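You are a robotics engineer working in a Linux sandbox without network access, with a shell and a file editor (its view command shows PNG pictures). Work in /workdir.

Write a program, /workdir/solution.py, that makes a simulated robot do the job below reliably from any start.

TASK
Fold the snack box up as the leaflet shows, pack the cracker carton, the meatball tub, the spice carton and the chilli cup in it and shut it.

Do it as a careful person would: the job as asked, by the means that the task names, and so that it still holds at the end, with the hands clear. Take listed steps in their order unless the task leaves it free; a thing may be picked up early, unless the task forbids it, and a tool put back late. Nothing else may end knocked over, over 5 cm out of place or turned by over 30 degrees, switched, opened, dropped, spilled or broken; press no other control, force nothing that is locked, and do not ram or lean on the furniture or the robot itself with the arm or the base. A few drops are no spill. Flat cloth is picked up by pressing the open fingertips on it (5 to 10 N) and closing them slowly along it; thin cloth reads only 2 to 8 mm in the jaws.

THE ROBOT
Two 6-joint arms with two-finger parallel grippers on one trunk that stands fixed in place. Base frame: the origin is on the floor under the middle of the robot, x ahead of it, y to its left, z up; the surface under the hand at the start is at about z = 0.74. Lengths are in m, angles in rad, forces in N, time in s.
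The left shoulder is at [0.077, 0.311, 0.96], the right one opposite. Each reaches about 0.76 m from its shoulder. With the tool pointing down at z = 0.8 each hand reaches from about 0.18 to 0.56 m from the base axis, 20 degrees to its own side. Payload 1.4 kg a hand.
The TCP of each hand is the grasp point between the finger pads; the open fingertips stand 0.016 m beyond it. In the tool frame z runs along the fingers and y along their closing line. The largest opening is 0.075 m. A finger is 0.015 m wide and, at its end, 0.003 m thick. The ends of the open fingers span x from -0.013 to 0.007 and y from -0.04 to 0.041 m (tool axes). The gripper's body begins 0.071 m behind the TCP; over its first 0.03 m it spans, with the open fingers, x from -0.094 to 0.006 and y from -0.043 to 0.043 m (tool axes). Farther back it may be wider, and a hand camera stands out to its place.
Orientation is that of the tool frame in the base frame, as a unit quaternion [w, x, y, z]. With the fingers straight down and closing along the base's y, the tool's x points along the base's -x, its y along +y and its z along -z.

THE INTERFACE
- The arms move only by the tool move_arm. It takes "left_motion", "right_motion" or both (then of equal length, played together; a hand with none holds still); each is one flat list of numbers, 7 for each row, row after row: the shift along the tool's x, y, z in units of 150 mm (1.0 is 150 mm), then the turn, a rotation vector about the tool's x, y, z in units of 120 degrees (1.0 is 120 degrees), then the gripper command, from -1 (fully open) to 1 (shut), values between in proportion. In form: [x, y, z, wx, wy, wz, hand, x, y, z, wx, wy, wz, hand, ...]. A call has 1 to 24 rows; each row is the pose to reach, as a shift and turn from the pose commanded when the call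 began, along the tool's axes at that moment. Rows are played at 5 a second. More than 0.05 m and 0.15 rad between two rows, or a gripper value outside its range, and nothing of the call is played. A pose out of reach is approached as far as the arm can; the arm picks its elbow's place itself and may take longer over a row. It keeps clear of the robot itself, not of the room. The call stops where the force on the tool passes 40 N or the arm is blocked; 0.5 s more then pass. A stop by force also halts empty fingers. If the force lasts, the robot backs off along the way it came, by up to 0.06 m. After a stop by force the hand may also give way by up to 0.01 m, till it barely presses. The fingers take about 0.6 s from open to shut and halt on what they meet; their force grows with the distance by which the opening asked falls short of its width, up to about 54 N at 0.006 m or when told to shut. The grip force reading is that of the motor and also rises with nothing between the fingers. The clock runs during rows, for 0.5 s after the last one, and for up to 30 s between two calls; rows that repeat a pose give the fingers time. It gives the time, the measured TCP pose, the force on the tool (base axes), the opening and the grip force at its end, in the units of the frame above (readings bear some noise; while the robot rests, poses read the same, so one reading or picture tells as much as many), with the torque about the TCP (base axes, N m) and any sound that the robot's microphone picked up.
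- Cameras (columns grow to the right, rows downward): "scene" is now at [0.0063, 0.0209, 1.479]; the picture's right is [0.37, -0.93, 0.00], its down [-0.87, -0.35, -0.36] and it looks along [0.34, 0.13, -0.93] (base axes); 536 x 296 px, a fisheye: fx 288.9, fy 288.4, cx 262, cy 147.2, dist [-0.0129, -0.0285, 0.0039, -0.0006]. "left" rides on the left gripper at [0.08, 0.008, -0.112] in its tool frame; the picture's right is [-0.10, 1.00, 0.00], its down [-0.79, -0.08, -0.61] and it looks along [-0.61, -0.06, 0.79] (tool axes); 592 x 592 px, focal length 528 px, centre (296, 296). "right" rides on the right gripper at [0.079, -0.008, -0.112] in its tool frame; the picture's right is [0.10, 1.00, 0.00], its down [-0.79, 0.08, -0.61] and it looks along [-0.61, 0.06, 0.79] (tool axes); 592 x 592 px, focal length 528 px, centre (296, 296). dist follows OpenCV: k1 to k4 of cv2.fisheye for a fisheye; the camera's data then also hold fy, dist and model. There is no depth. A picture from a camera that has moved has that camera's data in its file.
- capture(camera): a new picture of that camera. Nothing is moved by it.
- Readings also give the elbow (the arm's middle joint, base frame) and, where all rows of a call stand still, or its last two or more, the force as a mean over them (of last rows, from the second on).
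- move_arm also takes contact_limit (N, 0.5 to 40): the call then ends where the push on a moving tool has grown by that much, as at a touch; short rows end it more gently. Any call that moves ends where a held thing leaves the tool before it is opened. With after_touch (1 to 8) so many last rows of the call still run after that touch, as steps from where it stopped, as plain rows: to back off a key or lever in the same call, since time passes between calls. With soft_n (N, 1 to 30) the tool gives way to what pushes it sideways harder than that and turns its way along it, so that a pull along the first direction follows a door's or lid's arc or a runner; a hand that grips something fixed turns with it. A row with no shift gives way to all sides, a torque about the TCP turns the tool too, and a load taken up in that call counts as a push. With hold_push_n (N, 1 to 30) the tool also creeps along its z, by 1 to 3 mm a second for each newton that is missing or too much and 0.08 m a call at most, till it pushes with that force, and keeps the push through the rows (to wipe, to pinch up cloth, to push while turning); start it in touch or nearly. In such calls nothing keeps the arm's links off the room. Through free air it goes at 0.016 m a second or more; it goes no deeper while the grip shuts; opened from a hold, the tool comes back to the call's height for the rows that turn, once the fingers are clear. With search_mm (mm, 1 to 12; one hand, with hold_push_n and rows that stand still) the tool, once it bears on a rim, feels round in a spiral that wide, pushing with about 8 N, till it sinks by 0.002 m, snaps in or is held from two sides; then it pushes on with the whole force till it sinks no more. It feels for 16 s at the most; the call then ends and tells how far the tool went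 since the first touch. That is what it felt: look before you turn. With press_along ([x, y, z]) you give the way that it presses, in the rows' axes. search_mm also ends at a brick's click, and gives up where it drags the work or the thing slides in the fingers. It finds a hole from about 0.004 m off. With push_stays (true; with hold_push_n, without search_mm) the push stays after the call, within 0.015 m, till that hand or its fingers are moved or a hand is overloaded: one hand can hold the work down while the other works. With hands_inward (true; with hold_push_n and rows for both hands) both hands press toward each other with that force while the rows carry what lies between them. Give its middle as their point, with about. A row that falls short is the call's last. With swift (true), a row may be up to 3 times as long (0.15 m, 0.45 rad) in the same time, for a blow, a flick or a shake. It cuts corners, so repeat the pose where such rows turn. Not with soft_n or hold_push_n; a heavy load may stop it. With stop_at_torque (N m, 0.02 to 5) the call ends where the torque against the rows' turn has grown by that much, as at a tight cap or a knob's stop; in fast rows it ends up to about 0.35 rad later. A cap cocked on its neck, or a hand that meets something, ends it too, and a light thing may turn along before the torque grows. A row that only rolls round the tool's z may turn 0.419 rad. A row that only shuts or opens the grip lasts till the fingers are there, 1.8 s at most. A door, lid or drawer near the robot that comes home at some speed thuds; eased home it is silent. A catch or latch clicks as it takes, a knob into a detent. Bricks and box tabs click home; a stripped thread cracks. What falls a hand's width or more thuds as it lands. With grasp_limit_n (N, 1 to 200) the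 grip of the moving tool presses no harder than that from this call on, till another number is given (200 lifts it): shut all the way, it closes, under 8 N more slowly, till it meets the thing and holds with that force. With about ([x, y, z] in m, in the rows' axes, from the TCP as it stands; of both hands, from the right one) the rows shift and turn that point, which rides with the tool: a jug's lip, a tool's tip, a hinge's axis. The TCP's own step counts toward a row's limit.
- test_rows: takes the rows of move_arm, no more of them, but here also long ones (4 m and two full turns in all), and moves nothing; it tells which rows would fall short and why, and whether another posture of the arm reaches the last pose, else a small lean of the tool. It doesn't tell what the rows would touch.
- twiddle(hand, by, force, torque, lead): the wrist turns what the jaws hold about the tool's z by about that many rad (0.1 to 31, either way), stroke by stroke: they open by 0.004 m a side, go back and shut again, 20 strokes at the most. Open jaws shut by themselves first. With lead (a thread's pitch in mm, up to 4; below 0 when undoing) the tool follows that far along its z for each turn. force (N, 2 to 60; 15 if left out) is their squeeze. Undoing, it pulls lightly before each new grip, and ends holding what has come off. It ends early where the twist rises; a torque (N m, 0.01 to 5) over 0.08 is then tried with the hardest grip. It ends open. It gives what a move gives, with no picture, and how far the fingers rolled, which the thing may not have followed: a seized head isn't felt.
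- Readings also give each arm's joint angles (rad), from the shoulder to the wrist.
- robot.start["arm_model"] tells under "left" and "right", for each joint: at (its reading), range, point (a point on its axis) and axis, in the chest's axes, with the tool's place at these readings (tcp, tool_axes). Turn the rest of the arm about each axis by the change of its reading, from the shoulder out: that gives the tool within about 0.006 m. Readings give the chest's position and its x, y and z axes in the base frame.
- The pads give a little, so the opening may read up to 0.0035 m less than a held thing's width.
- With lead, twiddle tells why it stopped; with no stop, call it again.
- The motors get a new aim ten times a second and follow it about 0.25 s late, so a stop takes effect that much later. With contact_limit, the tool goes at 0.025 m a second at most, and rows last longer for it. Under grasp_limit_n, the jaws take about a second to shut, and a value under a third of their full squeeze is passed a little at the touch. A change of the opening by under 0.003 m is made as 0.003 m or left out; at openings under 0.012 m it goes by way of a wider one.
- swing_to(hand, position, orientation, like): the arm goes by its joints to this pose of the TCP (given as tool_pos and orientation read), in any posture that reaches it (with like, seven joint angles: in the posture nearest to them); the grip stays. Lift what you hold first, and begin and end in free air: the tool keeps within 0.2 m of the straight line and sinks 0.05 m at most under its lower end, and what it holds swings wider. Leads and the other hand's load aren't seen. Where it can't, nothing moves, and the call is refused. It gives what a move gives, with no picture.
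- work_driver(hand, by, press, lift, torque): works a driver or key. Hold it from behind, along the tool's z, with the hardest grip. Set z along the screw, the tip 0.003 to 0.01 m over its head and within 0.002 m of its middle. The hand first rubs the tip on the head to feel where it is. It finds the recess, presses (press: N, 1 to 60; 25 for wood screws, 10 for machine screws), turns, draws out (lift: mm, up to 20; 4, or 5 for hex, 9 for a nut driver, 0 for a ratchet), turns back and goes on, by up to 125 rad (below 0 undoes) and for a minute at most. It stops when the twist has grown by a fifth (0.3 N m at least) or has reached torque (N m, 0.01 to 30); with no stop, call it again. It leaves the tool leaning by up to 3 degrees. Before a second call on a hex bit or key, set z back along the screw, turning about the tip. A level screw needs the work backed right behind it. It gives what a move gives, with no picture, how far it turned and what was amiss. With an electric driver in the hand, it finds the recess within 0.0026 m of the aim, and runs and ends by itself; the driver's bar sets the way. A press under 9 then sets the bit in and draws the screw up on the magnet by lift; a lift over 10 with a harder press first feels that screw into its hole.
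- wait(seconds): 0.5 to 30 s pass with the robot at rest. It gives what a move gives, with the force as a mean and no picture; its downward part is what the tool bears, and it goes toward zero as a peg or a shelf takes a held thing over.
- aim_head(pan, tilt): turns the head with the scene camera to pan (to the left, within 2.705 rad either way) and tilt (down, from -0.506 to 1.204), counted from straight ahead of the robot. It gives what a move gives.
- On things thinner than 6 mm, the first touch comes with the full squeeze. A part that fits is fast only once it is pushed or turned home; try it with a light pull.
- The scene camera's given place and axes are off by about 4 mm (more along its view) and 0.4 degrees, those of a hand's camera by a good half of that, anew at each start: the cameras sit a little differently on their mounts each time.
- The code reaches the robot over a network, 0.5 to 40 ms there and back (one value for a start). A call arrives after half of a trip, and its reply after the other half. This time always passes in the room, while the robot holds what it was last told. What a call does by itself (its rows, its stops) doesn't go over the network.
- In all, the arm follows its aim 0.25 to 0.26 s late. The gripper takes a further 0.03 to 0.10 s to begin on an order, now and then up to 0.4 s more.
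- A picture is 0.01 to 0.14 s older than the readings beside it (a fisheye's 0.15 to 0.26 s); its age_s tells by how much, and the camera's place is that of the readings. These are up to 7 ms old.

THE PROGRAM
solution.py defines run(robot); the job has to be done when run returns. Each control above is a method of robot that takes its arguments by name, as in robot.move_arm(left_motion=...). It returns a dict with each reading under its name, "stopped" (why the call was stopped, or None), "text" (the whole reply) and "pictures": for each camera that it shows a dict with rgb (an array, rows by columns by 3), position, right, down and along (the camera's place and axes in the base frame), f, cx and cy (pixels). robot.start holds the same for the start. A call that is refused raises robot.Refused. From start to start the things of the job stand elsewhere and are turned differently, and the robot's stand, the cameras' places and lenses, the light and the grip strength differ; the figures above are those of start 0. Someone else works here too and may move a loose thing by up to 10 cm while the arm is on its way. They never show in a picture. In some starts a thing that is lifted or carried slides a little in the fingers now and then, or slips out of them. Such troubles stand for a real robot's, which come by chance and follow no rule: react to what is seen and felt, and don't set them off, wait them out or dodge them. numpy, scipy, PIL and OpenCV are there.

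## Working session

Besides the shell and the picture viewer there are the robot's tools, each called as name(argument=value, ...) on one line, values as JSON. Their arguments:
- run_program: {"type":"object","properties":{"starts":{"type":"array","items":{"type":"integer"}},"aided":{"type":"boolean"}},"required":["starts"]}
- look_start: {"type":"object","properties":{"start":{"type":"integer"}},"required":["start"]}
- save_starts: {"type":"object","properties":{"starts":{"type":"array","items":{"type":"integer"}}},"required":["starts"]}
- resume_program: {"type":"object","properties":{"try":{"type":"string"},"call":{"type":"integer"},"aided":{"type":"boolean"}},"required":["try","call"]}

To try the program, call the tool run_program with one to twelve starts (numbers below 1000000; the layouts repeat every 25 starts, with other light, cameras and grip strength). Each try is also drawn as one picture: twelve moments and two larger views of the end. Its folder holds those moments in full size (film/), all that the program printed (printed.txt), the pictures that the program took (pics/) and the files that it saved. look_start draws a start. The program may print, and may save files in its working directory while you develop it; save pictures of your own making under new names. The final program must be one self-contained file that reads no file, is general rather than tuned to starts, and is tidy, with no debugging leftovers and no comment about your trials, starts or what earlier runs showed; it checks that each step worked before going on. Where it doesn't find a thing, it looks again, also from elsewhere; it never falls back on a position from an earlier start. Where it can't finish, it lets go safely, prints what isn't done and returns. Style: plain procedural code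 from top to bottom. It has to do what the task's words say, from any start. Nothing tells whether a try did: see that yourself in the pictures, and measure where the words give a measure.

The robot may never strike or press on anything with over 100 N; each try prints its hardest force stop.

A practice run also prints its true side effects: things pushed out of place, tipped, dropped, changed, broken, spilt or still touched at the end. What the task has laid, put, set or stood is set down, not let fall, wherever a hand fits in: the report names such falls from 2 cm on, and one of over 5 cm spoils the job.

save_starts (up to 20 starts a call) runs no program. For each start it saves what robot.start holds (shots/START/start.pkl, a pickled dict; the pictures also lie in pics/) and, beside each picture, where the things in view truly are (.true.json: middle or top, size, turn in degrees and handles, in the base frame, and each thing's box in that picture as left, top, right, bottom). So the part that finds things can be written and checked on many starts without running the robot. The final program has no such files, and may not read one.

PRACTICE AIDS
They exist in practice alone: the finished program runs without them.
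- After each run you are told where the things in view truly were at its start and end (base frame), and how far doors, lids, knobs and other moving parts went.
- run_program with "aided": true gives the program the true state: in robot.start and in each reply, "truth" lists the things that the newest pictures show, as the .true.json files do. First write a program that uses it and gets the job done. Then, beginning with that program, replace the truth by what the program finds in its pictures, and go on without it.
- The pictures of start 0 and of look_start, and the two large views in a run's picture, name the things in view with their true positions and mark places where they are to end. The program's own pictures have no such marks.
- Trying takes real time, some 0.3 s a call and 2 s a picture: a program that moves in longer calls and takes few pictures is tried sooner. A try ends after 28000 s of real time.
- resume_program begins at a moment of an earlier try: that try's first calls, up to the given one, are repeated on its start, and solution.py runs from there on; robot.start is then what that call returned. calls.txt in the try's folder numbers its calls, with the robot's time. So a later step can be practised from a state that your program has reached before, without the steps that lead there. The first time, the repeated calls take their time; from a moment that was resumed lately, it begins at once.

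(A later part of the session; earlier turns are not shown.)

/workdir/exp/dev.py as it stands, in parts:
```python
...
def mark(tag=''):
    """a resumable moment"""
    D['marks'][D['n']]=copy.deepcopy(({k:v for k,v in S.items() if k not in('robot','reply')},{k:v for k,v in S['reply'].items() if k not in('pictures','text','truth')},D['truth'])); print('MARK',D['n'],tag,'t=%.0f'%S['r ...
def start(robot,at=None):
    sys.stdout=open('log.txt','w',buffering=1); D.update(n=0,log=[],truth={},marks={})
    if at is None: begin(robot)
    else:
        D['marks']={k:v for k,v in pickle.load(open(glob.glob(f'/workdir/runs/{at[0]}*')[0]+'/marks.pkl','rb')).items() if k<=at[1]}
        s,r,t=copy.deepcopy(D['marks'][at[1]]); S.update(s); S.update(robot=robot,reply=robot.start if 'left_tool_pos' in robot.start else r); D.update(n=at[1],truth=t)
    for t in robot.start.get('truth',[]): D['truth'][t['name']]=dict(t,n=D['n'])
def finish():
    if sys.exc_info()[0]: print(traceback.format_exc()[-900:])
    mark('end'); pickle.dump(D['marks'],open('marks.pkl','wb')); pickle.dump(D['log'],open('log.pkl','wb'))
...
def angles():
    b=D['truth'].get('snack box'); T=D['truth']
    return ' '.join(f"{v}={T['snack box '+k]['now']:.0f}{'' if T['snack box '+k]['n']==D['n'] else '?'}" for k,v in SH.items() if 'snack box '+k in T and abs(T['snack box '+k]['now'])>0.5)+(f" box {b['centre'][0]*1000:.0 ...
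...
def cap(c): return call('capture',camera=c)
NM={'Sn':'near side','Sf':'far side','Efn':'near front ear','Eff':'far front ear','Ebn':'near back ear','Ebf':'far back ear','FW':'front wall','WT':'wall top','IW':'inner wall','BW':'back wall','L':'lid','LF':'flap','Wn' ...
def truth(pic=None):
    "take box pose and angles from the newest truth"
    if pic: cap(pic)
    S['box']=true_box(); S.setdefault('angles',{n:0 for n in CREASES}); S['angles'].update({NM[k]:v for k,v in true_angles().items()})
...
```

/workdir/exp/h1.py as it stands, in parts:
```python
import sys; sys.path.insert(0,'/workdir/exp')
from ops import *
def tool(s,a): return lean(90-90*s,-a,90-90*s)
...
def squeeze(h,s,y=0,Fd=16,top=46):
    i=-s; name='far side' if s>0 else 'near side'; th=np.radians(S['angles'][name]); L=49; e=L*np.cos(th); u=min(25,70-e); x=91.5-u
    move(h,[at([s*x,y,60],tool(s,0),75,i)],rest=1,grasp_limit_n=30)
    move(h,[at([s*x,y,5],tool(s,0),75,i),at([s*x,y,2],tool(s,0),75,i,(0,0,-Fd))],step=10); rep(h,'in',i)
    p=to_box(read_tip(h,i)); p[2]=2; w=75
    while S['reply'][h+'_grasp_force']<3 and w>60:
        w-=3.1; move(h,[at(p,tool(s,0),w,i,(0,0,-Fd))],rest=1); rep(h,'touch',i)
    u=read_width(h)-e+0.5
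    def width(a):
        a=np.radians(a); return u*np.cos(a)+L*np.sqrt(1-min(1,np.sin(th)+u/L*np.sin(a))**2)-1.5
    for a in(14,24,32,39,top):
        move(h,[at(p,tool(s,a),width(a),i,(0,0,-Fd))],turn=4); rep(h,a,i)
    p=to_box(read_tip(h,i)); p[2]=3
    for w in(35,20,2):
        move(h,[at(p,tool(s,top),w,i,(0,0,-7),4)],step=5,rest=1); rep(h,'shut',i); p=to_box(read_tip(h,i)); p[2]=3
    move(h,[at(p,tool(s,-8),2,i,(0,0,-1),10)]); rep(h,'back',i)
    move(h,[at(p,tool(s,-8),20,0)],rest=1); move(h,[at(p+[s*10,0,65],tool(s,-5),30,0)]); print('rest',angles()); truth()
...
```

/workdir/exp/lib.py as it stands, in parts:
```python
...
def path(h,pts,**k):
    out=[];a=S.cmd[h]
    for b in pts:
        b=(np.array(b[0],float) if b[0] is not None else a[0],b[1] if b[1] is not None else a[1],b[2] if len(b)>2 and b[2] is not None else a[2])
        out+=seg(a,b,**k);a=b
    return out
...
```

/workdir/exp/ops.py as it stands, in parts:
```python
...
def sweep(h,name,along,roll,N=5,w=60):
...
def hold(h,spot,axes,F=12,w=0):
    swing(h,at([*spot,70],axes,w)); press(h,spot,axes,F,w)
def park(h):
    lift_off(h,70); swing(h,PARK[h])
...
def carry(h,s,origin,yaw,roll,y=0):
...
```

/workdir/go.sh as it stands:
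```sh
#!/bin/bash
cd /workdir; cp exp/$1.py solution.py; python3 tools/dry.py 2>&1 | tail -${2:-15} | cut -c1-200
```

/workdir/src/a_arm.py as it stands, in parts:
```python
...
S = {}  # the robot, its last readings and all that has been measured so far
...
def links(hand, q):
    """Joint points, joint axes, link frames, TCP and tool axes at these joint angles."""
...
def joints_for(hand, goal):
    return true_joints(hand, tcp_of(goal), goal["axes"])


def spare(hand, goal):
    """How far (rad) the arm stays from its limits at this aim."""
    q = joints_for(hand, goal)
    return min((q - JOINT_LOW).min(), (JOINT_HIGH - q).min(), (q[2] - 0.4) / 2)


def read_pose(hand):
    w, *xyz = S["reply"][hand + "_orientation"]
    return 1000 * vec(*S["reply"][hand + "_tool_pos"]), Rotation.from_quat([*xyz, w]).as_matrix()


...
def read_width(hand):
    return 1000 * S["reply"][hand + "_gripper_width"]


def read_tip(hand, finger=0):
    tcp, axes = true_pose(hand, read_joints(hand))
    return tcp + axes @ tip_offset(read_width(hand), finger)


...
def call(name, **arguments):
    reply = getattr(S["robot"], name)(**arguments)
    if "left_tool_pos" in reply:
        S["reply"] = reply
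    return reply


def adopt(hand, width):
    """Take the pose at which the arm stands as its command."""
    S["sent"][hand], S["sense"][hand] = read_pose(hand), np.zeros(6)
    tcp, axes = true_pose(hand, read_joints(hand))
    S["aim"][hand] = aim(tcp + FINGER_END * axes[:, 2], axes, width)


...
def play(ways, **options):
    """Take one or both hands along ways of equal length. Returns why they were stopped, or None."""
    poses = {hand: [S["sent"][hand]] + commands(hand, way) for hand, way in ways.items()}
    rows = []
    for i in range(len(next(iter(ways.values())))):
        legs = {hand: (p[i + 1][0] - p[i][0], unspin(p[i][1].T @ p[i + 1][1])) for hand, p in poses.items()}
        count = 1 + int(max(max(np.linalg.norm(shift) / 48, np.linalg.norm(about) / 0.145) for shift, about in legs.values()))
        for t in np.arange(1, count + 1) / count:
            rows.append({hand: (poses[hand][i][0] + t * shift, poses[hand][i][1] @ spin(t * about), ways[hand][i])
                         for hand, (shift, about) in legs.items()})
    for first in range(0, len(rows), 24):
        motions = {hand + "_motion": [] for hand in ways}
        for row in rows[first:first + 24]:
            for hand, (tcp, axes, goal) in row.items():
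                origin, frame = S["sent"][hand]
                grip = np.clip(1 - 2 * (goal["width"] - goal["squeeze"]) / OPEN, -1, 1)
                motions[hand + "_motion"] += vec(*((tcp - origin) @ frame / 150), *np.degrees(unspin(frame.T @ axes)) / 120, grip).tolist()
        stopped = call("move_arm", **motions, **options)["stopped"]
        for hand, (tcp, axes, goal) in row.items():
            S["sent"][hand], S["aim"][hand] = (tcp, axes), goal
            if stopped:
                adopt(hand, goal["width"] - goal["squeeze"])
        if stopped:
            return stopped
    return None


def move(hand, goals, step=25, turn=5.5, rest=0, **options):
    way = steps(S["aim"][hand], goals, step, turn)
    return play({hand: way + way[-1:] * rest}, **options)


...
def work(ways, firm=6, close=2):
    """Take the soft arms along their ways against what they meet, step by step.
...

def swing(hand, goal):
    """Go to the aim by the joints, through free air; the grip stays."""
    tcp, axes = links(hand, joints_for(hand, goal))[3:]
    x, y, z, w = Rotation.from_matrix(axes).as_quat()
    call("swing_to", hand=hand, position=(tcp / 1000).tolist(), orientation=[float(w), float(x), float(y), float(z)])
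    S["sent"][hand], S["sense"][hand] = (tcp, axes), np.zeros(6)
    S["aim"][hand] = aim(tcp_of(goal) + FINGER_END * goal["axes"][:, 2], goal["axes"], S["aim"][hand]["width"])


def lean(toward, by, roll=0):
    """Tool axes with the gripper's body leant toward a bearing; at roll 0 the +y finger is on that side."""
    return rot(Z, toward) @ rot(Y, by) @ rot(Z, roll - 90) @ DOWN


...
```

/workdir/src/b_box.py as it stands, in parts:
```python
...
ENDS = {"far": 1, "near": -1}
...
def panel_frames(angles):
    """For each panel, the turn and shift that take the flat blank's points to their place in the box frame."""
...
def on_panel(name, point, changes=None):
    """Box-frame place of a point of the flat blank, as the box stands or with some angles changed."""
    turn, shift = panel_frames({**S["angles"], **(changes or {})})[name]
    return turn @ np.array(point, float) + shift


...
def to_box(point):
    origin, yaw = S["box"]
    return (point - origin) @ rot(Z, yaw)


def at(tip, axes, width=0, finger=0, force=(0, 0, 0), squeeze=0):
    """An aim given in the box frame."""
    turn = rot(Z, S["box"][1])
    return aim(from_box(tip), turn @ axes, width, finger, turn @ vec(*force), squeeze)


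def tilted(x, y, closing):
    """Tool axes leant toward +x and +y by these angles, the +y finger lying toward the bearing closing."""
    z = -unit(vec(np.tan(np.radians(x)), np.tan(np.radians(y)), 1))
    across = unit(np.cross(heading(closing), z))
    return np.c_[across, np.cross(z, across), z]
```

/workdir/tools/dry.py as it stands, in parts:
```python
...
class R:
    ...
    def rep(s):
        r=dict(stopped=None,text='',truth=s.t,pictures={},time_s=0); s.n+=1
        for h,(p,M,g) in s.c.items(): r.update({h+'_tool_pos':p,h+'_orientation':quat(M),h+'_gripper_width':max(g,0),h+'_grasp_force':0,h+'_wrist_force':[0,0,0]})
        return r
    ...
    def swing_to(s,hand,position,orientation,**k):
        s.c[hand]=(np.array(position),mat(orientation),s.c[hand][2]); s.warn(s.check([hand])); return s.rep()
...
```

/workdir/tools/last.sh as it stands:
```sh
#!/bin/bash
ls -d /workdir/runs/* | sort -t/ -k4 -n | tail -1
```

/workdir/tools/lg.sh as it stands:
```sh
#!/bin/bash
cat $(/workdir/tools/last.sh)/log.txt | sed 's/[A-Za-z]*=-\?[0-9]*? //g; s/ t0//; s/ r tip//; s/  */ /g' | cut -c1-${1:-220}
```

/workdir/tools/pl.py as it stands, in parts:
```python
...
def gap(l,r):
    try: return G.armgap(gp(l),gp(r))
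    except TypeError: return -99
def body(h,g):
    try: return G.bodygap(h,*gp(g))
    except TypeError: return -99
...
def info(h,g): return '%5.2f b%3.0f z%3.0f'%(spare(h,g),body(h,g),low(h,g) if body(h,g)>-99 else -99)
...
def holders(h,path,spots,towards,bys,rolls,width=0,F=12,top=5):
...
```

```bash
cd /workdir; cat > exp/h3.py <<'EOF'
import sys; sys.path.insert(0,'/workdir/exp')
from h1 import *
def hook2(h,s,y=-104,top=50):
    o=s; i=-s; w=66
    g=at([s*145,y,22],tool(s,-4),w,o); swing(h,dict(g,tip=g['tip']+40*Z))
    move(h,[g],rest=2,grasp_limit_n=7.5)
    move(h,[at([s*145,y,1],tool(s,-4),w,o),at([s*145,y,0],tool(s,-4),w,o,(0,0,-3))],step=7); rep(h,'down',o)
    z=to_box(read_tip(h,o))[2]
    work({h:[at([s*138,y,z],tool(s,-4),w,o,(-2*s,0,-2))]},firm=3,close=3); rep(h,'in',o)
    p=to_box(read_tip(h,o)); p[2]=z
    way=[at(p,tool(s,-4),w,o,(0,0,-3),w)]+[at(p+[-s*(w-2.5*k),0,2],tool(s,a),w-2.5*k,i,(0,0,-F),w) for k,(a,F) in enumerate(((-3.5,2),(-2.7,5),(-1.9,9),(-1,12),(0,12),(1,12),(1,12),(1,12),(1,12),(1,12)))]
    play({h:way+way[-1:]*3}); rep(h,'shut',i)
    if read_width(h)<41: raise Exception('missed')
    p=to_box(read_tip(h,o)); p[2]=z+2
    move(h,[at(p-[s*43,0,2],tool(s,1),43,i,(0,0,-9),43)],step=4,rest=2,grasp_limit_n=22); rep(h,'hook',i)
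    for k in range(3):
        if read_width(h)>43.5: move(h,[S['aim'][h]],rest=2); rep(h,'hook',i)
    if not 41<read_width(h)<44: raise Exception('no hook')
    p=to_box(read_tip(h,i)); p[2]=z+1
    move(h,[at(p,tool(s,6),43,i,(0,0,-12),43)],turn=3); rep(h,6,i)
    for a in(12,25,40,top):
        move(h,[at(p+Z*a/12,tool(s,a),43,i,(0,0,-8 if a<20 else -2),43)],turn=4); rep(h,a,i)
    p=to_box(read_tip(h,i))
    move(h,[at(p+Z,tool(s,top),43,i,0*Z,43)],rest=1); rep(h,'light',i)
    move(h,[at(p+2*Z,tool(s,top),48,i),at(p+[-s*3,0,6],tool(s,top),50,i),at(p+[-s*12,0,25],tool(s,top),50,i),at(p+[-s*12,0,55],tool(s,10),50,i)],step=10); print('rest',angles()); truth()
    return True
def run(robot):
    start(robot,('053',47)); h='right'
    try:
        hold('left',(-50,65),lean(120,42,-90)); rep('left','hold')
        sweep(h,'far side',30,0); park('left'); truth('scene'); mark('far up')
        carry(h,1,vec(420,-235,740),0,0); mark('carried')
        hold('left',(45,55),lean(108,42,-90)); rep('left','hold')
        hook2(h,-1); mark('hooked')
        sweep(h,'near side',30,180); park('left'); truth('scene'); mark('near up')
    except Exception as e: print('FAIL',e)
    finally: finish()
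EOF
./go.sh h3 3
```

```text
call 122 ['run:34', 'hook2:6'] row 1 right body -1 .. row 3 right body -1
call 123 ['run:34', 'hook2:7'] row 0 right body -1 .. row 3 right body -3
call 128 ['run:34', 'hook2:12'] row 3 right body 0 .. row 13 right body -4
```

resume_program(try="053_start4", call=47, aided=true)

```text
start 4: the program ran to its end; ended at 178 s after 111 calls; force stops 1, the hardest at 42 N; side effects: none; picture: runs/055_start4/film.png
truly, at the start (base frame, m): snack box middle [0.392, -0.187, 0.741], turned -180.0 degrees; cracker carton middle [0.344, 0.103, 0.761], turned 144.0 degrees; snack box inside top [0.392, -0.189, 0.743], turned -180.0 degrees; meatball tub middle [0.513, 0.233, 0.762], turned 144.0 degrees; spice carton middle [0.437, 0.128, 0.76], turned 144.0 degrees; chilli cup middle [0.414, 0.225, 0.761], turned 144.0 degrees; snack box right front ear middle [0.275, -0.08, 0.741], turned to -0.0 degrees (shut 90.0, open 0.0); snack box right side middle [0.275, -0.187, 0.741], turned to 0.0 degrees (shut 90.0, open 0.0); goods board middle [0.426, 0.173, 0.746], turned 144.0 degrees; snack box front wall middle [0.391, -0.081, 0.741], turned to -0.0 degrees (shut 90.0, open 0.0); snack box wall top middle [0.391, -0.053, 0.741], turned to -0.0 degrees (shut 90.0, open 0.0); snack box inner wall middle [0.391, -0.025, 0.741], turned to -0.0 degrees (shut 90.0, open 0.0); snack box right back ear middle [0.276, -0.293, 0.741], turned to 0.0 degrees (shut 90.0, open 0.0); snack box back wall middle [0.392, -0.293, 0.741], turned to -0.0 degrees (shut 90.0, open 0.0); snack box left front ear middle [0.507, -0.079, 0.741], turned to -0.0 degrees (shut 90.0, open 0.0); snack box left side middle [0.508, -0.186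, 0.741], turned to 0.0 degrees (shut 90.0, open 0.0)
truly, at the end (base frame, m): snack box middle [0.484, -0.187, 0.742], turned 177.0 degrees; cracker carton middle [0.346, 0.114, 0.761], turned 144.0 degrees; snack box inside top [0.484, -0.189, 0.743], turned 177.0 degrees; meatball tub middle [0.514, 0.245, 0.762], turned 144.0 degrees; spice carton middle [0.438, 0.14, 0.76], turned 144.0 degrees; chilli cup middle [0.416, 0.236, 0.761], turned 144.0 degrees; snack box right back ear middle [0.363, -0.285, 0.749], turned to 1.1 degrees (shut 90.0, open 0.0); snack box right side middle [0.369, -0.18, 0.749], turned to 16.6 degrees (shut 90.0, open 0.0); snack box back wall middle [0.477, -0.293, 0.742], turned to -0.0 degrees (shut 90.0, open 0.0); snack box right lid wing middle [0.366, -0.391, 0.742], turned to 0.1 degrees (shut 90.0, open 0.0); snack box lid middle [0.471, -0.394, 0.741], turned to 0.0 degrees (shut 90.0, open 0.0); snack box right front ear middle [0.376, -0.073, 0.749], turned to 0.8 degrees (shut 90.0, open 0.0); snack box left back ear middle [0.576, -0.298, 0.765], turned to -1.0 degrees (shut 90.0, open 0.0); snack box left side middle [0.582, -0.193, 0.765], turned to 74.8 degrees (shut 90.0, open 0.0); snack box front wall middle [0.49, -0.081, 0.742], turned to 0.7 degrees (shut 90.0, open 0.0); snack box lid flap middle [0.466, -0.49, 0.742], turned to 0.4 degrees (shut 90.0, open 0.0)
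truly, parts that move: snack box right front ear turns from 90 (shut) to 0 (open) degrees: -0 at the start, -0 to 1.3 on the way, 0.8 at the end; snack box right side turns from 90 (shut) to 0 (open) degrees: 0 at the start, 0 to 48.8 on the way, 16.6 at the end; snack box front wall turns from 90 (shut) to 0 (open) degrees: -0 at the start, -0 to 1.8 on the way, 0.7 at the end; snack box wall top turns from 90 (shut) to 0 (open) degrees: -0 at the start, -0 to 1.2 on the way, 1 at the end; snack box inner wall turns from 90 (shut) to 0 (open) degrees: -0 at the start, -0 to 0.8 on the way, 0.8 at the end; snack box right back ear turns from 90 (shut) to 0 (open) degrees: 0 at the start, -2.5 to 16.1 on the way, 1.1 at the end; snack box back wall turns from 90 (shut) to 0 (open) degrees: -0 at the start, -6 to 0.2 on the way, -0 at the end; snack box left front ear turns from 90 (shut) to 0 (open) degrees: -0 at the start, -3.9 to -0 on the way, -1 at the end
```

```bash
cd /workdir; tools/lg.sh
```

```text
50 hold l tip [-55.5 67. 2.3] F [ 1.3 -1.8 -14.2] w 0.0 33.1 | Sf=22 Efn=1 Ebf=1 Wf=1 box 366 -235 1 y0
53 edge [131.4 30.7 7.4] F [-4.2 0. -1. ] w 58.9 2.7 | Sf=27 Efn=1 Ebf=1 box 366 -235 0 y-1
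59 miss 5.8 [105.4 28.2 31. ] F [-4.7 0.2 0.3] w 58.9 1.9 | Sf=69 Efn=1 Ebf=1 box 365 -236 0 y-1
72 miss 1.5 [61.4 29.9 26.5] F [-1.7 1.9 -5.2] w 58.7 0.8 | Sf=136 Efn=1 Eff=-4 Ebf=-4 box 364 -238 0 y-2
rest Sf=75 Efn=1 Eff=-1 Ebf=-1 box 364 -238 0 y-2
MARK 77 far up t=96
81 held [89. 0.4 21.2] F [-0. -0.6 0.7] w 2.4 51.2 | Sf=89 Eff=-1 Ebf=-1 Wf=1 box 361 -236 1 y-3
83 moved [93.5 0.2 22.1] F [ 0.3 0.1 -0.3] w 2.5 17.5 | Sf=90 Eff=-1 Ebf=-1 BW=-1 Wf=1 box 421 -235 1 y0
Sf=75 Eff=-1 Ebf=-1 Wf=1 box 418 -236 1 y0
MARK 85 carried t=106
 >> 87 left hand out of reach, approached as far as the arm can: row 2 (row 2: the arm would meet the other arm; short by 0.007 m and 0.0 rad)
 >> 88 left hand out of reach, approached as far as the arm can: row 1 (row 1: the arm would meet the other arm; short by 0.005 m and 0.017 rad)
88 hold l tip [44.6 55. 41.7] F [ 6.2 -10.7 -23.1] w 0.0 33.1 | Sf=75 Efn=1 Eff=-1 Ebf=-1 box 418 -236 1 y0
91 down [-146.4 -103.8 -0.4] F [-0.1 -0.2 -1.1] w 65.8 0.1 | Sf=75 Eff=-1 box 418 -236 1 y0
93 in [-142.5 -103.1 0.4] F [ 1.5 0.1 -4.5] w 65.8 0.5 | Sf=75 Eff=-1 box 419 -236 1 y0
94 shut [ -88.2 -106.1 1.7] F [ -0.7 0. -10.5] w 51.9 5.4 | Sn=2 Sf=75 Eff=-1 Ebn=1 box 418 -236 1 y0
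95 hook [ -94.9 -106.3 -0.9] F [-0.2 -0.1 -9. ] w 42.4 19.3 | Sf=75 Eff=-1 box 419 -236 1 y0
96 6 [ -95.4 -105.6 -1.3] F [-0.6 -0.5 -9.2] w 42.4 19.0 | Sn=5 Sf=75 Eff=-1 box 419 -236 1 y0
97 12 [ -95.3 -105.6 -0.5] F [-0.3 -0.5 -6. ] w 42.4 18.9 | Sn=11 Sf=75 Eff=-1 box 420 -237 1 y0
98 25 [ -92.7 -105.4 1. ] F [-0.3 -0.4 -1.4] w 42.4 19.5 | Sn=24 Sf=75 Eff=-1 Ebn=-1 box 421 -237 1 y0
99 40 [ -91. -105.3 2.3] F [-0.4 -0.5 -1.3] w 42.4 19.0 | Sn=38 Sf=75 Eff=-1 Ebn=-2 BW=-2 L=1 box 422 -237 1 y0
100 50 [ -90.5 -105.5 3.4] F [-0.8 -0.4 -2. ] w 42.4 19.5 | Sn=48 Sf=75 Eff=-1 Ebn=-2 BW=-2 L=2 box 422 -237 1 y0 t1
101 light [ -89.2 -104.6 5. ] F [-0.6 -0.3 -0.6] w 42.4 19.0 | Sn=49 Sf=75 Eff=-1 Ebn=-2 FW=1 BW=-2 L=2 box 424 -236 2 y1 t1
 >> 102 right hand out of reach, approached as far as the arm can: row 5 (row 5: joint 4 at its end (1 is at the shoulder); short by 0.004 m and 0.0 rad)
rest Sn=25 Sf=75 Efn=1 Eff=-1 Ebn=-1 FW=2 BW=-6 box 442 -239 7 y0 t3
MARK 102 hooked t=128
105 edge [-151.7 -32.5 34.4] F [-32.3 19.4 -95. ] w 58.9 0.0 | Sn=25 Sf=75 Eff=-1 Ebn=2 Ebf=-1 FW=2 WT=1 BW=-1 L=1 box 440 -181 1 y-6
129 miss 41.0 [-163.4 -29.1 45.2] F [-44.7 19. -77.1] w 59.8 0.0 | Sn=24 Sf=75 Eff=-1 Ebn=2 Ebf=-1 FW=2 WT=1 BW=-3 L=3 box 430 -180 2 y-7 t1
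 >> 146 stopped in row 1 (right hand): the force on the tool passed its limit at 42 N (the readings are from after the stop); the commanded pose is now the measured one
153 miss 2.2 [-62.5 -27.9 25.8] F [-0.5 -1.2 6.5] w 59.7 0.0 | Sn=17 Sf=75 Efn=1 Ebn=1 FW=1 WT=1 IW=1 box 484 -187 0 y-3
rest Sn=17 Sf=75 Efn=1 Eff=-1 Ebn=1 FW=1 WT=1 IW=1 box 484 -187 0 y-3
MARK 158 near up t=178
MARK 158 end t=178
```

```bash
cd /workdir; python3 - <<'EOF'
import re
s=open('src/a_arm.py').read()
s=s.replace('''        stopped = call("move_arm", **motions, **options)["stopped"]
        for hand, (tcp, axes, goal) in row.items():
            S["sent"][hand], S["aim"][hand] = (tcp, axes), goal
            if stopped:
                adopt(hand, goal["width"] - goal["squeeze"])
        if stopped:
            return stopped
    return None
''','''        reply = call("move_arm", **motions, **options)
        stopped = reply["stopped"] or ("out of reach" if "out of reach" in reply["text"] else None)
        for hand, (tcp, axes, goal) in row.items():
            S["sent"][hand], S["aim"][hand] = (tcp, axes), goal
            if stopped and not reply["stopped"]:
                swing_to(hand, *read_pose(hand))
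            if stopped:
                adopt(hand, goal["width"] - goal["squeeze"])
        if stopped:
            return stopped
    return None
''')
s=s.replace('''def swing(hand, goal):
    """Go to the aim by the joints, through free air; the grip stays."""
    tcp, axes = links(hand, joints_for(hand, goal))[3:]
    x, y, z, w = Rotation.from_matrix(axes).as_quat()
    call("swing_to", hand=hand, position=(tcp / 1000).tolist(), orientation=[float(w), float(x), float(y), float(z)])
    S["sent"][hand], S["sense"][hand] = (tcp, axes), np.zeros(6)
''','''def swing_to(hand, tcp, axes):
    x, y, z, w = Rotation.from_matrix(axes).as_quat()
    call("swing_to", hand=hand, position=(tcp / 1000).tolist(), orientation=[float(w), float(x), float(y), float(z)])
    S["sent"][hand], S["sense"][hand] = (tcp, axes), np.zeros(6)


def swing(hand, goal):
    """Go to the aim by the joints, through free air; the grip stays."""
    swing_to(hand, *links(hand, joints_for(hand, goal))[3:])
''')
open('src/a_arm.py','w').write(s)
s=open('exp/h3.py').read()
s=s.replace('''    g=at([s*145,y,22],tool(s,-4),w,o); swing(h,dict(g,tip=g['tip']+40*Z))
''','''    g=at([s*145,y,22],tool(s,-4),w,o); swing(h,dict(g,tip=g['tip']+40*Z))
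    hold('left',*HOLD[s]); rep('left','hold')
''').replace('def hook2','HOLD={1:((-50,65),lean(120,42,-90)),-1:((45,55),lean(108,42,-90))}\ndef hook2')
s=s.replace('''    move(h,[at(p+2*Z,tool(s,top),48,i),at(p+[-s*3,0,6],tool(s,top),50,i),at(p+[-s*12,0,25],tool(s,top),50,i),at(p+[-s*12,0,55],tool(s,10),50,i)],step=10); print('rest',angles()); truth()''','''    up=-tool(s,top)[:,2]
    move(h,[at(p+2*up,tool(s,top),48,i),at(p+10*up,tool(s,top-3),50,i),at(p+20*up+8*Z,tool(s,top-12),50,i),at(p+20*up+45*Z,tool(s,10),50,i)],step=10); print('rest',angles()); truth()''')
s=s[:s.index('def run')]+'''def run(robot):
    start(robot,('055',85)); h='right'
    try:
        hook2(h,-1); mark('hooked')
        sweep(h,'near side',30,180); park('left'); truth('scene'); mark('near up')
    except Exception as e: print('FAIL',e)
    finally: finish()
'''
open('exp/h3.py','w').write(s)
EOF
./go.sh h3 12; cat tools/dry.py
```

```text
"""kinematic dry run of solution.py with the guard model"""
import sys,os,re,runpy,pickle,traceback,glob
sys.path[:0]=['/workdir/tools','/workdir/exp']
from kin import *
from guard import armgap,bodygap
def mat(q): return Rot.from_quat([q[1],q[2],q[3],q[0]]).as_matrix()
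def quat(R): q=Rot.from_matrix(R).as_quat(); return [q[3],*q[:3]]
rv=lambda R:Rot.from_matrix(R).as_rotvec(); ex=lambda v:Rot.from_rotvec(v).as_matrix()
src=open('/workdir/solution.py').read(); m=re.search(r"start\(robot,\('(\w+)',(\d+)\)",src)
class R:
    class Refused(Exception): pass
    def __init__(s):
        if m:
            st,r,t=pickle.load(open(glob.glob(f'/workdir/runs/{m[1]}*')[0]+'/marks.pkl','rb'))[int(m[2])]; s.n=int(m[2]); s.t=list(t.values())
            s.c={h:(st['sent'][h][0]/1000,st['sent'][h][1],st['aim'][h]['width']/1000) for h in('left','right')}
        else:
            r=pickle.load(open('/workdir/shots/4/start.pkl','rb')); s.n=0; s.t=list(pickle.load(open('/workdir/runs/025_start4/log.pkl','rb'))[-1]['alltruth'].values())
            s.c={h:(np.array(r[h+'_tool_pos']),mat(r[h+'_orientation']),.075) for h in('left','right')}
        s.start=s.rep(); s.n-=1
    def rep(s):
        r=dict(stopped=None,text='',truth=s.t,pictures={},time_s=0); s.n+=1
        for h,(p,M,g) in s.c.items(): r.update({h+'_tool_pos':p,h+'_orientation':quat(M),h+'_gripper_width':max(g,0),h+'_grasp_force':0,h+'_wrist_force':[0,0,0]})
        return r
    def check(s,hs):
        for h in hs:
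            q=ik(h,*s.c[h][:2])
            if q is None or margin(h,*s.c[h][:2])<0 or q[2]<0.3: return f'{h} unreachable {s.c[h][0].round(3)} q={q if q is None else q.round(2)}'
            if bodygap(h,*s.c[h])<4: return f'{h} body {bodygap(h,*s.c[h]):.0f}'
        if armgap(s.c['left'],s.c['right'])<4: return f"arms {armgap(s.c['left'],s.c['right']):.0f}"
    def warn(s,w):
        if w: print('call',s.n+1,[f'{f.name}:{f.lineno}' for f in traceback.extract_stack() if f.filename.endswith('solution.py') or ('/src/' in f.filename and 'a_arm' not in f.filename)],w,file=sys.stderr)
    def move_arm(s,**k):
        hs=[h for h in s.c if h+'_motion' in k]; c0=dict(s.c); W=[]
        for i in range(len(k[hs[0]+'_motion'])//7):
            for h in hs:
                r=np.array(k[h+'_motion'][7*i:7*i+7]); p,M,_=c0[h]; new=(p+M@r[:3]*0.15,M@ex(r[3:6]*np.radians(120)),(1-r[6])*0.0375)
                w=rv(s.c[h][1].T@new[1]); f=3 if k.get('swift') else 1
                if np.linalg.norm(new[0]-s.c[h][0])>0.05*f or np.linalg.norm(w)>0.15*f: W.append(f'row {i} too long')
                s.c[h]=new
            try: w=s.check(hs)
            except TypeError: w='other unreachable'
            if w: W.append(f'row {i} {w}')
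        s.warn(W and (W[0]+' .. '+W[-1] if len(W)>1 else W[0])); return s.rep()
    def swing_to(s,hand,position,orientation,**k):
        s.c[hand]=(np.array(position),mat(orientation),s.c[hand][2]); s.warn(s.check([hand])); return s.rep()
    def __getattr__(s,a): return lambda **k: s.rep()
os.makedirs('/workdir/tmp/dry',exist_ok=True); os.chdir('/workdir/tmp/dry')
runpy.run_path('/workdir/solution.py')['run'](R())
```

resume_program(try="055_start4", call=85, aided=true)

```text
start 4: the program ran to its end; ended at 155 s after 42 calls; force stops 0; side effects: none; picture: runs/056_start4/film.png
truly, at the start (base frame, m): snack box middle [0.392, -0.187, 0.741], turned -180.0 degrees; cracker carton middle [0.344, 0.103, 0.761], turned 144.0 degrees; snack box inside top [0.392, -0.189, 0.743], turned -180.0 degrees; meatball tub middle [0.513, 0.233, 0.762], turned 144.0 degrees; spice carton middle [0.437, 0.128, 0.76], turned 144.0 degrees; chilli cup middle [0.414, 0.225, 0.761], turned 144.0 degrees; snack box right front ear middle [0.275, -0.08, 0.741], turned to -0.0 degrees (shut 90.0, open 0.0); snack box right side middle [0.275, -0.187, 0.741], turned to 0.0 degrees (shut 90.0, open 0.0); goods board middle [0.426, 0.173, 0.746], turned 144.0 degrees; snack box front wall middle [0.391, -0.081, 0.741], turned to -0.0 degrees (shut 90.0, open 0.0); snack box wall top middle [0.391, -0.053, 0.741], turned to -0.0 degrees (shut 90.0, open 0.0); snack box inner wall middle [0.391, -0.025, 0.741], turned to -0.0 degrees (shut 90.0, open 0.0); snack box right back ear middle [0.276, -0.293, 0.741], turned to 0.0 degrees (shut 90.0, open 0.0); snack box back wall middle [0.392, -0.293, 0.741], turned to -0.0 degrees (shut 90.0, open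 0.0); snack box left front ear middle [0.507, -0.079, 0.741], turned to -0.0 degrees (shut 90.0, open 0.0); snack box left side middle [0.508, -0.186, 0.741], turned to 0.0 degrees (shut 90.0, open 0.0)
truly, at the end (base frame, m): snack box middle [0.427, -0.237, 0.742], turned -177.0 degrees; cracker carton middle [0.344, 0.103, 0.761], turned 144.0 degrees; snack box inside top [0.428, -0.239, 0.743], turned -177.0 degrees; meatball tub middle [0.513, 0.233, 0.762], turned 144.0 degrees; spice carton middle [0.437, 0.128, 0.76], turned 144.0 degrees; chilli cup middle [0.414, 0.225, 0.761], turned 144.0 degrees; snack box right side middle [0.33, -0.241, 0.765], turned to 74.9 degrees (shut 90.0, open 0.0); snack box right back ear middle [0.334, -0.347, 0.765], turned to -1.1 degrees (shut 90.0, open 0.0); snack box right front ear middle [0.324, -0.134, 0.765], turned to -1.1 degrees (shut 90.0, open 0.0); snack box back wall middle [0.432, -0.343, 0.741], turned to -0.0 degrees (shut 90.0, open 0.0); snack box front wall middle [0.423, -0.131, 0.742], turned to 0.0 degrees (shut 90.0, open 0.0); snack box left side middle [0.525, -0.233, 0.765], turned to 75.1 degrees (shut 90.0, open 0.0); snack box wall top middle [0.421, -0.103, 0.742], turned to 0.1 degrees (shut 90.0, open 0.0); snack box right lid wing middle [0.331, -0.452, 0.742], turned to 0.1 degrees (shut 90.0, open 0.0); snack box left back ear middle [0.53, -0.338, 0.765], turned to -1.0 degrees (shut 90.0, open 0.0); snack box lid middle [0.437, -0.444, 0.741], turned to 0.0 degrees (shut 90.0, open 0.0)
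truly, parts that move: snack box right front ear turns from 90 (shut) to 0 (open) degrees: -0 at the start, -3 to 1.3 on the way, -1.1 at the end; snack box right side turns from 90 (shut) to 0 (open) degrees: 0 at the start, 0 to 135.9 on the way, 74.9 at the end; snack box front wall turns from 90 (shut) to 0 (open) degrees: -0 at the start, -0 to 1 on the way, 0 at the end; snack box wall top turns from 90 (shut) to 0 (open) degrees: -0 at the start, -0 to 0.1 on the way, 0.1 at the end; snack box inner wall turns from 90 (shut) to 0 (open) degrees: -0 at the start, -0 to -0 on the way, -0 at the end; snack box right back ear turns from 90 (shut) to 0 (open) degrees: 0 at the start, -3 to 0.5 on the way, -1.1 at the end; snack box back wall turns from 90 (shut) to 0 (open) degrees: -0 at the start, -2.5 to 0.6 on the way, -0 at the end; snack box left front ear turns from 90 (shut) to 0 (open) degrees: -0 at the start, -3.9 to -0 on the way, -1 at the end
```

```bash
cd /workdir; tools/lg.sh
```

```text
89 hold l tip [43. 58. 1.6] F [ 0.4 -1.1 -11.7] w 0.0 33.3 | Sf=75 Efn=1 Eff=-1 box 418 -235 0 y0
91 down [-147.1 -103.9 -0.2] F [ 0.1 -0.1 -2.4] w 65.8 0.0 | Sf=75 Eff=-1 box 418 -235 0 y0
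95 in [-145.4 -102.3 0.3] F [ 1.1 0.2 -5. ] w 65.5 0.1 | Sf=75 Eff=-1 box 418 -235 0 y0
96 shut [ -89. -105.1 1.7] F [-1.2 -0.2 -9.2] w 51.7 5.7 | Sn=1 Sf=75 Eff=-1 box 418 -235 0 y0
97 hook [ -95.7 -105.8 -1.1] F [-0.2 -0.2 -8.9] w 42.6 19.5 | Sf=75 Eff=-1 box 418 -235 1 y0
98 6 [ -95.7 -104.4 -1.1] F [-0.6 -0.6 -9.1] w 42.6 19.5 | Sn=5 Sf=75 Eff=-1 box 418 -235 0 y0
99 12 [ -95.7 -104.2 -0.5] F [-0.4 -0.8 -5.1] w 42.4 19.0 | Sn=11 Sf=75 Eff=-1 box 418 -235 1 y0
100 25 [ -95.1 -104.4 0.8] F [-0. -0.6 -0.2] w 42.4 19.2 | Sn=24 Sf=75 Eff=-1 Ebn=-1 box 418 -235 1 y0
101 40 [ -94.7 -104. 2.5] F [ 0.1 -0.8 -0.8] w 42.4 18.8 | Sn=39 Sf=75 Eff=-1 Ebn=-2 BW=-2 L=1 box 418 -235 1 y0
102 50 [ -94.4 -104.2 3.5] F [-0.2 -0.6 -1.7] w 42.4 19.4 | Sn=49 Sf=75 Eff=-1 Ebn=-3 FW=1 BW=-2 L=2 box 418 -235 1 y0 t1
103 light [ -94.3 -103.9 4. ] F [-0. -0.4 0.3] w 42.4 18.9 | Sn=49 Sf=75 Eff=-1 Ebn=-3 FW=1 BW=-2 L=2 box 418 -235 1 y0 t1
rest Sn=23 Sf=75 Efn=1 Eff=-1 FW=1 BW=1 box 420 -235 0 y1
MARK 104 hooked t=132
107 edge [-131.9 -29.9 6.8] F [ 4.4 -0.2 0.9] w 60.4 2.6 | Sn=22 Sf=75 Efn=1 Eff=-1 Ebf=-1 FW=1 box 421 -235 0 y2
113 miss 4.3 [-107.6 -32.7 30.5] F [3.5 0.6 2.2] w 60.4 2.4 | Sn=58 Sf=75 Efn=1 Eff=-1 Ebf=-1 FW=1 box 428 -237 0 y2
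122 miss 4.1 [-58.4 -28.6 25.9] F [ 1.7 0.9 -4.5] w 60.1 0.3 | Sn=136 Sf=75 Efn=-3 Eff=-1 Ebn=-3 Ebf=-1 box 428 -238 0 y2
rest Sn=75 Sf=75 Efn=-1 Eff=-1 Ebn=-1 Ebf=-1 box 428 -238 0 y2
MARK 127 near up t=155
MARK 127 end t=155
```

```bash
cd /workdir
cat >> src/b_box.py <<'EOF'


def pinching(name, point, axes, changes=None, width=2, squeeze=4, force=(0, 0, 0)):
    """The aim that has the jaws round a panel; point and axes are given on the flat blank."""
    turn, shift = panel_frames({**S["angles"], **(changes or {})})[name]
    return at(turn @ vec(*point, 1) + shift, turn @ axes, width, 0, force, squeeze)


def facing(along, closing):
    """Tool axes from the direction of the fingers and that of the +y finger."""
    return np.c_[np.cross(closing, along), closing, along]
EOF
cat > tmp/p1.py <<'EOF'
import sys; sys.path.insert(0,'/workdir/tools')
from pl import *
for bx in (385,):
  S['box']=(vec(bx,-235,740),0)
  for end,s in ENDS.items():
    for fb,t in (('front',1),('back',-1)):
      for cl in (-1,1):
        path=[pinching(f'{end} {fb} ear',(s*118,t*120),facing(-s*X,cl*Z),{end+' side':86,f'{end} {fb} ear':a},20) for a in range(0,141,20)]
        sp=[spare('right',g) for g in path]
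        print(bx,end,fb,cl,np.round(sp,2).tolist(),[round(body('right',g)) for g in path])
        if min(sp)>0:
            spots=[(x,y) for x in(-70,-30,30,70) for y in((110,170) if t>0 else (0,50))]
            holders('left',path,spots,(90,105,120,135),(20,30,42),(-90,0,90),top=3)
EOF
python3 tmp/p1.py
```

```text
385 far front -1 [0.17, 0.46, 0.45, 0.45, 0.45, 0.45, 0.45, 0.45] [247, 249, 225, 202, 195, 198, 212, 240]
(36, (-70, 170), 120, 42, -90, 37, np.float64(0.85), 26)
(35, (-70, 170), 105, 42, -90, 35, np.float64(0.88), 26)
(25, (-30, 170), 105, 42, 0, 25, np.float64(0.81), 26)
385 far front 1 [0.31, 0.44, 0.3, -0.08, -0.48, -0.9, -0.83, -0.41] [256, 234, 201, 179, 175, 173, 180, 200]
385 far back -1 [0.5, 0.37, -0.0, -0.4, -0.83, -0.9, -0.48, -0.07] [247, 225, 200, 180, 173, 175, 179, 201]
385 far back 1 [0.46, 0.53, 0.53, 0.53, 0.53, 0.53, 0.53, 0.53] [256, 245, 240, 212, 198, 195, 202, 225]
(44, (30, 50), 120, 30, 0, 44, np.float64(0.38), 51)
(43, (-70, 50), 120, 30, -90, 43, np.float64(0.48), 52)
(41, (30, 50), 105, 30, 0, 41, np.float64(0.28), 51)
385 near front -1 [0.87, 0.83, 0.8, 0.8, 0.81, 0.84, 0.88, 0.76] [58, 75, 93, 84, 79, 78, 77, 81]
(36, (70, 170), 90, 42, 0, 45, np.float64(0.42), 26)
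(25, (70, 170), 90, 30, 0, 25, np.float64(0.32), 51)
(17, (70, 170), 105, 42, 0, 17, np.float64(0.57), 26)
385 near front 1 [-0.08, -0.43, -0.79, -1.03, -0.68, -0.32, 0.03, 0.38] [46, 52, 53, 55, 58, 60, 54, 57]
385 near back -1 [0.44, 0.09, -0.26, -0.61, -0.97, -0.85, -0.49, -0.14] [58, 61, 57, 54, 60, 58, 55, 53]
385 near back 1 [0.57, 0.68, 0.77, 0.83, 0.85, 0.85, 0.81, 0.74] [46, 77, 81, 77, 78, 79, 84, 93]
(36, (30, 50), 90, 42, 0, 36, np.float64(0.29), 26)
(36, (70, 50), 105, 42, 0, 52, np.float64(0.32), 26)
(34, (30, 50), 105, 42, 0, 34, np.float64(0.45), 26)
```

```bash
cd /workdir; cat > tmp/p1.py <<'EOF'
import sys; sys.path.insert(0,'/workdir/tools')
from pl import *
def rollpath(x=0,lx=-30):
    P=[]
    for fw,wt,iw,ly,w in [(10,0,0,42,0),(30,0,0,40,0),(60,0,0,35,0),(90,0,0,30,0),(90,30,10,25,10),(90,60,20,20,25),(90,90,25,10,35),(90,90,50,5,35),(90,90,70,0,30),(90,90,90,0,25)]:
        p=on_panel('inner wall',(x,172,-1),{'front wall':fw,'wall top':wt,'inner wall':iw})
        P.append(at(p,tilted(lx,ly,90),w,-1))
    return P
for by in (-235,):
  S['box']=(vec(385,by,740),0)
  for x,lx in ((0,-35),(0,-25),(-30,-25),(-30,-35),(0,-45)):
    P=rollpath(x,lx); print(x,lx,[info('left',g) for g in P[::3]])
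    for s in(1,-1):
      for ly in(0,-25):
        for cl in (0,180):
          g=at([s*91.5,-55,25],tilted(0,ly,cl),2)
          if spare('right',g)>0.05: print('   ',s,ly,cl,'%.2f'%spare('right',g),round(body('right',g)),[round(gap(p,g)) for p in P])
print([to_box(g['tip']).round() for g in P])
EOF
python3 tmp/p1.py
```

```text
0 -35 [' 0.87 b 74 z 32', ' 0.61 b 70 z119', ' 0.35 b 59 z 73', ' 0.32 b 54 z 55']
    1 0 0 0.57 237 [153, 136, 100, 58, 36, 27, 32, 38, 37, 41]
    1 0 180 0.59 248 [147, 137, 105, 71, 45, 25, 11, 7, 6, 15]
    1 -25 0 0.54 237 [205, 196, 169, 120, 88, 70, 65, 68, 72, 83]
    1 -25 180 0.42 248 [188, 175, 142, 100, 73, 53, 37, 33, 34, 44]
    -1 0 0 0.57 55 [141, 117, 72, 29, 27, 34, 30, 19, 11, 15]
    -1 0 180 0.59 65 [115, 107, 87, 37, 20, 1, -31, -33, -38, -36]
    -1 -25 0 0.69 54 [202, 183, 140, 89, 65, 60, 55, 45, 37, 43]
    -1 -25 180 0.36 65 [160, 143, 106, 63, 35, 14, 24, 34, 40, 42]
0 -25 [' 0.81 b 85 z 48', ' 0.54 b 90 z137', ' 0.25 b 72 z 93', ' 0.18 b 68 z 77']
    1 0 0 0.57 237 [156, 138, 98, 51, 22, 5, 21, 18, 19, 26]
    1 0 180 0.59 248 [147, 136, 106, 69, 39, 17, 2, 1, 2, 13]
    1 -25 0 0.54 237 [206, 197, 171, 119, 87, 68, 56, 54, 49, 53]
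    1 -25 180 0.42 248 [190, 176, 140, 96, 67, 43, 24, 22, 27, 39]
    -1 0 0 0.57 55 [145, 123, 82, 46, 41, 45, 39, 42, 38, 42]
    -1 0 180 0.59 65 [123, 117, 87, 34, 13, 8, -24, -29, -32, -28]
    -1 -25 0 0.69 54 [208, 190, 148, 98, 75, 70, 77, 74, 67, 72]
    -1 -25 180 0.36 65 [165, 150, 115, 76, 50, 29, 33, 40, 46, 51]
-30 -25 [' 0.87 b 55 z 48', ' 0.60 b 64 z137', ' 0.33 b 43 z 93', ' 0.27 b 38 z 77']
    1 0 0 0.57 237 [161, 142, 105, 65, 43, 34, 44, 47, 47, 51]
    1 0 180 0.59 248 [153, 145, 120, 76, 49, 35, 19, 12, 10, 18]
    1 -25 0 0.54 237 [219, 211, 175, 124, 94, 78, 72, 76, 79, 81]
    1 -25 180 0.42 248 [193, 181, 149, 108, 83, 60, 41, 39, 42, 50]
    -1 0 0 0.57 55 [139, 117, 72, 25, 12, 22, 25, 25, 17, 20]
    -1 0 180 0.59 65 [121, 114, 81, 41, 19, 2, -32, -35, -37, -36]
    -1 -25 0 0.69 54 [202, 184, 142, 89, 61, 50, 57, 47, 39, 44]
    -1 -25 180 0.36 65 [164, 148, 113, 72, 43, 12, 10, 21, 28, 36]
-30 -35 [' 0.82 b 44 z 32', ' 0.65 b 43 z119', ' 0.41 b 29 z 73', ' 0.38 b 24 z 55']
    1 0 0 0.57 237 [161, 144, 112, 78, 63, 56, 59, 62, 65, 65]
    1 0 180 0.59 248 [157, 149, 123, 81, 64, 50, 39, 34, 30, 33]
    1 -25 0 0.54 237 [218, 209, 176, 129, 101, 86, 86, 88, 92, 100]
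    1 -25 180 0.42 248 [194, 183, 153, 116, 93, 73, 57, 58, 58, 64]
    -1 0 0 0.57 55 [138, 114, 66, 14, 0, 11, 19, 8, -1, 0]
    -1 0 180 0.59 65 [117, 108, 81, 40, 8, -16, -30, -30, -39, -32]
    -1 -25 0 0.69 54 [199, 179, 136, 83, 54, 44, 36, 23, 13, 21]
    -1 -25 180 0.36 65 [162, 144, 107, 65, 38, 15, 16, 25, 31, 39]
0 -45 [' 0.84 b 68 z 16', ' 0.65 b 57 z100', ' 0.43 b 50 z 51', ' 0.42 b 46 z 32']
    1 0 0 0.57 237 [152, 137, 104, 68, 53, 49, 50, 53, 55, 55]
    1 0 180 0.59 248 [148, 139, 102, 69, 50, 36, 28, 25, 23, 28]
    1 -25 0 0.54 237 [205, 196, 169, 123, 94, 77, 79, 81, 85, 93]
    1 -25 180 0.42 248 [187, 176, 144, 104, 80, 64, 52, 51, 51, 58]
    -1 0 0 0.57 55 [138, 113, 64, 16, 20, 24, 10, -2, -11, -9]
    -1 0 180 0.59 65 [109, 97, 75, 38, 2, -18, -26, -30, -39, -30]
    -1 -25 0 0.69 54 [197, 176, 132, 81, 57, 55, 32, 21, 13, 22]
    -1 -25 180 0.36 65 [157, 137, 96, 50, 21, 7, 22, 33, 32, 35]
[array([  0., 171.,  15.]), array([  0., 161.,  45.]), array([  0., 128.,  78.]), array([ 0., 84., 92.]), array([ 0., 57., 84.]), array([ 0., 42., 62.]), array([ 0., 42., 37.]), array([ 0., 51., 25.]), array([ 0., 61., 18.]), array([ 0., 73., 16.])]
```

```bash
cd /workdir; cat > exp/h4.py <<'EOF'
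import sys; sys.path.insert(0,'/workdir/exp')
from ops import *
EARHOLD={'far front ear':((-70,170),lean(120,42,-90)),'near front ear':((70,170),lean(90,42,0)),'far back ear':((30,50),lean(120,30,0)),'near back ear':((50,50),lean(105,42,0))}
def ear(end,t,top=138):
    h='right'; s=ENDS[end]; name=f"{end} {'front' if t>0 else 'back'} ear"; side=end+' side'; now=S['angles'][side]
    G=lambda a,w=2,sq=4,sd=86,u=118:pinching(name,(s*u,t*120),facing(-s*X,-t*Z),{side:sd,name:a},w,sq)
    a0=S['angles'][name]
    swing(h,G(a0,30,0,now,175)); hold('left',*EARHOLD[name]); rep('left','hold')
    move(h,[G(a0,30,0,now,170),G(a0,30,0,now)],step=20)
    move(h,[G(a0,2,4,now)],rest=2,grasp_limit_n=25); rep(h,'pinch')
    for a in(45,90,top):
        move(h,[G(b) for b in np.linspace(a0,a,8)[1:]],turn=8); rep(h,a); a0=a
    move(h,[G(b) for b in np.linspace(a0,85,8)[1:]],turn=8); rep(h,'back')
    move(h,[G(85,20,0),G(85,20,0),G(85,20,0,86,180)],step=20); park('left'); truth('scene'); print('rest',angles())
def run(robot):
    start(robot,('056',127)); h='right'
    try:
        carry(h,-1,vec(385,-235,740),0,180)
        ear('near',1); mark('ear'); ear('far',1); mark('ears'); cap('right')
    except Exception as e: print('FAIL',e)
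    finally: finish()
EOF
./go.sh h4 12
```

```text
call 153 ['run:19', 'ear:8'] right unreachable [ 0.5 -0.1  0.8] q=[0.3 1.4 0.2 1.7 1.5 1.8]
call 157 ['run:19', 'ear:9'] row 0 right unreachable [ 0.5 -0.1  0.8] q=[0.3 1.4 0.3 1.7 1.5 1.8] .. row 3 right unreachable [ 0.5 -0.1  0.8] q=[0.3 1.5 0.3 1.6 1.5 1.8]
call 158 ['run:19', 'ear:10'] row 0 right unreachable [ 0.5 -0.1  0.8] q=[0.3 1.5 0.3 1.6 1.5 1.8] .. row 2 right unreachable [ 0.5 -0.1  0.8] q=[0.3 1.5 0.3 1.6 1.5 1.8]
```

resume_program(try="056_start4", call=127, aided=true)

```text
start 4: the program ran to its end; ended at 161 s after 9 calls; force stops 0; side effects: none; picture: runs/057_start4/film.png
truly, at the start (base frame, m): snack box middle [0.392, -0.187, 0.741], turned -180.0 degrees; cracker carton middle [0.344, 0.103, 0.761], turned 144.0 degrees; snack box inside top [0.392, -0.189, 0.743], turned -180.0 degrees; meatball tub middle [0.513, 0.233, 0.762], turned 144.0 degrees; spice carton middle [0.437, 0.128, 0.76], turned 144.0 degrees; chilli cup middle [0.414, 0.225, 0.761], turned 144.0 degrees; snack box right front ear middle [0.275, -0.08, 0.741], turned to -0.0 degrees (shut 90.0, open 0.0); snack box right side middle [0.275, -0.187, 0.741], turned to 0.0 degrees (shut 90.0, open 0.0); goods board middle [0.426, 0.173, 0.746], turned 144.0 degrees; snack box front wall middle [0.391, -0.081, 0.741], turned to -0.0 degrees (shut 90.0, open 0.0); snack box wall top middle [0.391, -0.053, 0.741], turned to -0.0 degrees (shut 90.0, open 0.0); snack box inner wall middle [0.391, -0.025, 0.741], turned to -0.0 degrees (shut 90.0, open 0.0); snack box right back ear middle [0.276, -0.293, 0.741], turned to 0.0 degrees (shut 90.0, open 0.0); snack box back wall middle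 [0.392, -0.293, 0.741], turned to -0.0 degrees (shut 90.0, open 0.0); snack box left front ear middle [0.507, -0.079, 0.741], turned to -0.0 degrees (shut 90.0, open 0.0); snack box left side middle [0.508, -0.186, 0.741], turned to 0.0 degrees (shut 90.0, open 0.0)
truly, at the end (base frame, m): snack box middle [0.355, -0.099, 0.749], turned -155.0 degrees; cracker carton middle [0.355, 0.147, 0.761], turned 155.0 degrees; snack box inside top [0.355, -0.101, 0.751], turned -155.0 degrees; meatball tub middle [0.513, 0.233, 0.762], turned 144.0 degrees; spice carton middle [0.437, 0.128, 0.76], turned 144.0 degrees; chilli cup middle [0.414, 0.225, 0.761], turned 144.0 degrees; snack box right back ear middle [0.295, -0.243, 0.751], turned to -2.7 degrees (shut 90.0, open 0.0); snack box right side middle [0.251, -0.147, 0.756], turned to 22.4 degrees (shut 90.0, open 0.0); snack box back wall middle [0.399, -0.195, 0.746], turned to 0.4 degrees (shut 90.0, open 0.0); snack box right lid wing middle [0.346, -0.334, 0.742], turned to 0.4 degrees (shut 90.0, open 0.0); snack box lid middle [0.441, -0.287, 0.744], turned to 1.2 degrees (shut 90.0, open 0.0); snack box right front ear middle [0.206, -0.049, 0.76], turned to 0.2 degrees (shut 90.0, open 0.0); snack box left back ear middle [0.488, -0.155, 0.771], turned to -1.0 degrees (shut 90.0, open 0.0); snack box left side middle [0.444, -0.059, 0.775], turned to 74.5 degrees (shut 90.0, open 0.0); snack box front wall middle [0.31, -0.002, 0.753], turned to 0.6 degrees (shut 90.0, open 0.0); snack box wall top middle [0.299, 0.023, 0.755], turned to 1.2 degrees (shut 90.0, open 0.0)
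truly, parts that move: snack box right front ear turns from 90 (shut) to 0 (open) degrees: -0 at the start, -0 to 1.1 on the way, 0.2 at the end; snack box right side turns from 90 (shut) to 0 (open) degrees: 0 at the start, 0 to 48.7 on the way, 22.4 at the end; snack box front wall turns from 90 (shut) to 0 (open) degrees: -0 at the start, -0 to 1.6 on the way, 0.6 at the end; snack box wall top turns from 90 (shut) to 0 (open) degrees: -0 at the start, -0 to 1.2 on the way, 1.2 at the end; snack box inner wall turns from 90 (shut) to 0 (open) degrees: -0 at the start, -0 to -0 on the way, -0 at the end; snack box right back ear turns from 90 (shut) to 0 (open) degrees: 0 at the start, -7 to 0.5 on the way, -2.7 at the end; snack box back wall turns from 90 (shut) to 0 (open) degrees: -0 at the start, -2.4 to 0.4 on the way, 0.4 at the end; snack box left front ear turns from 90 (shut) to 0 (open) degrees: -0 at the start, -1 to -0 on the way, -1 at the end
```

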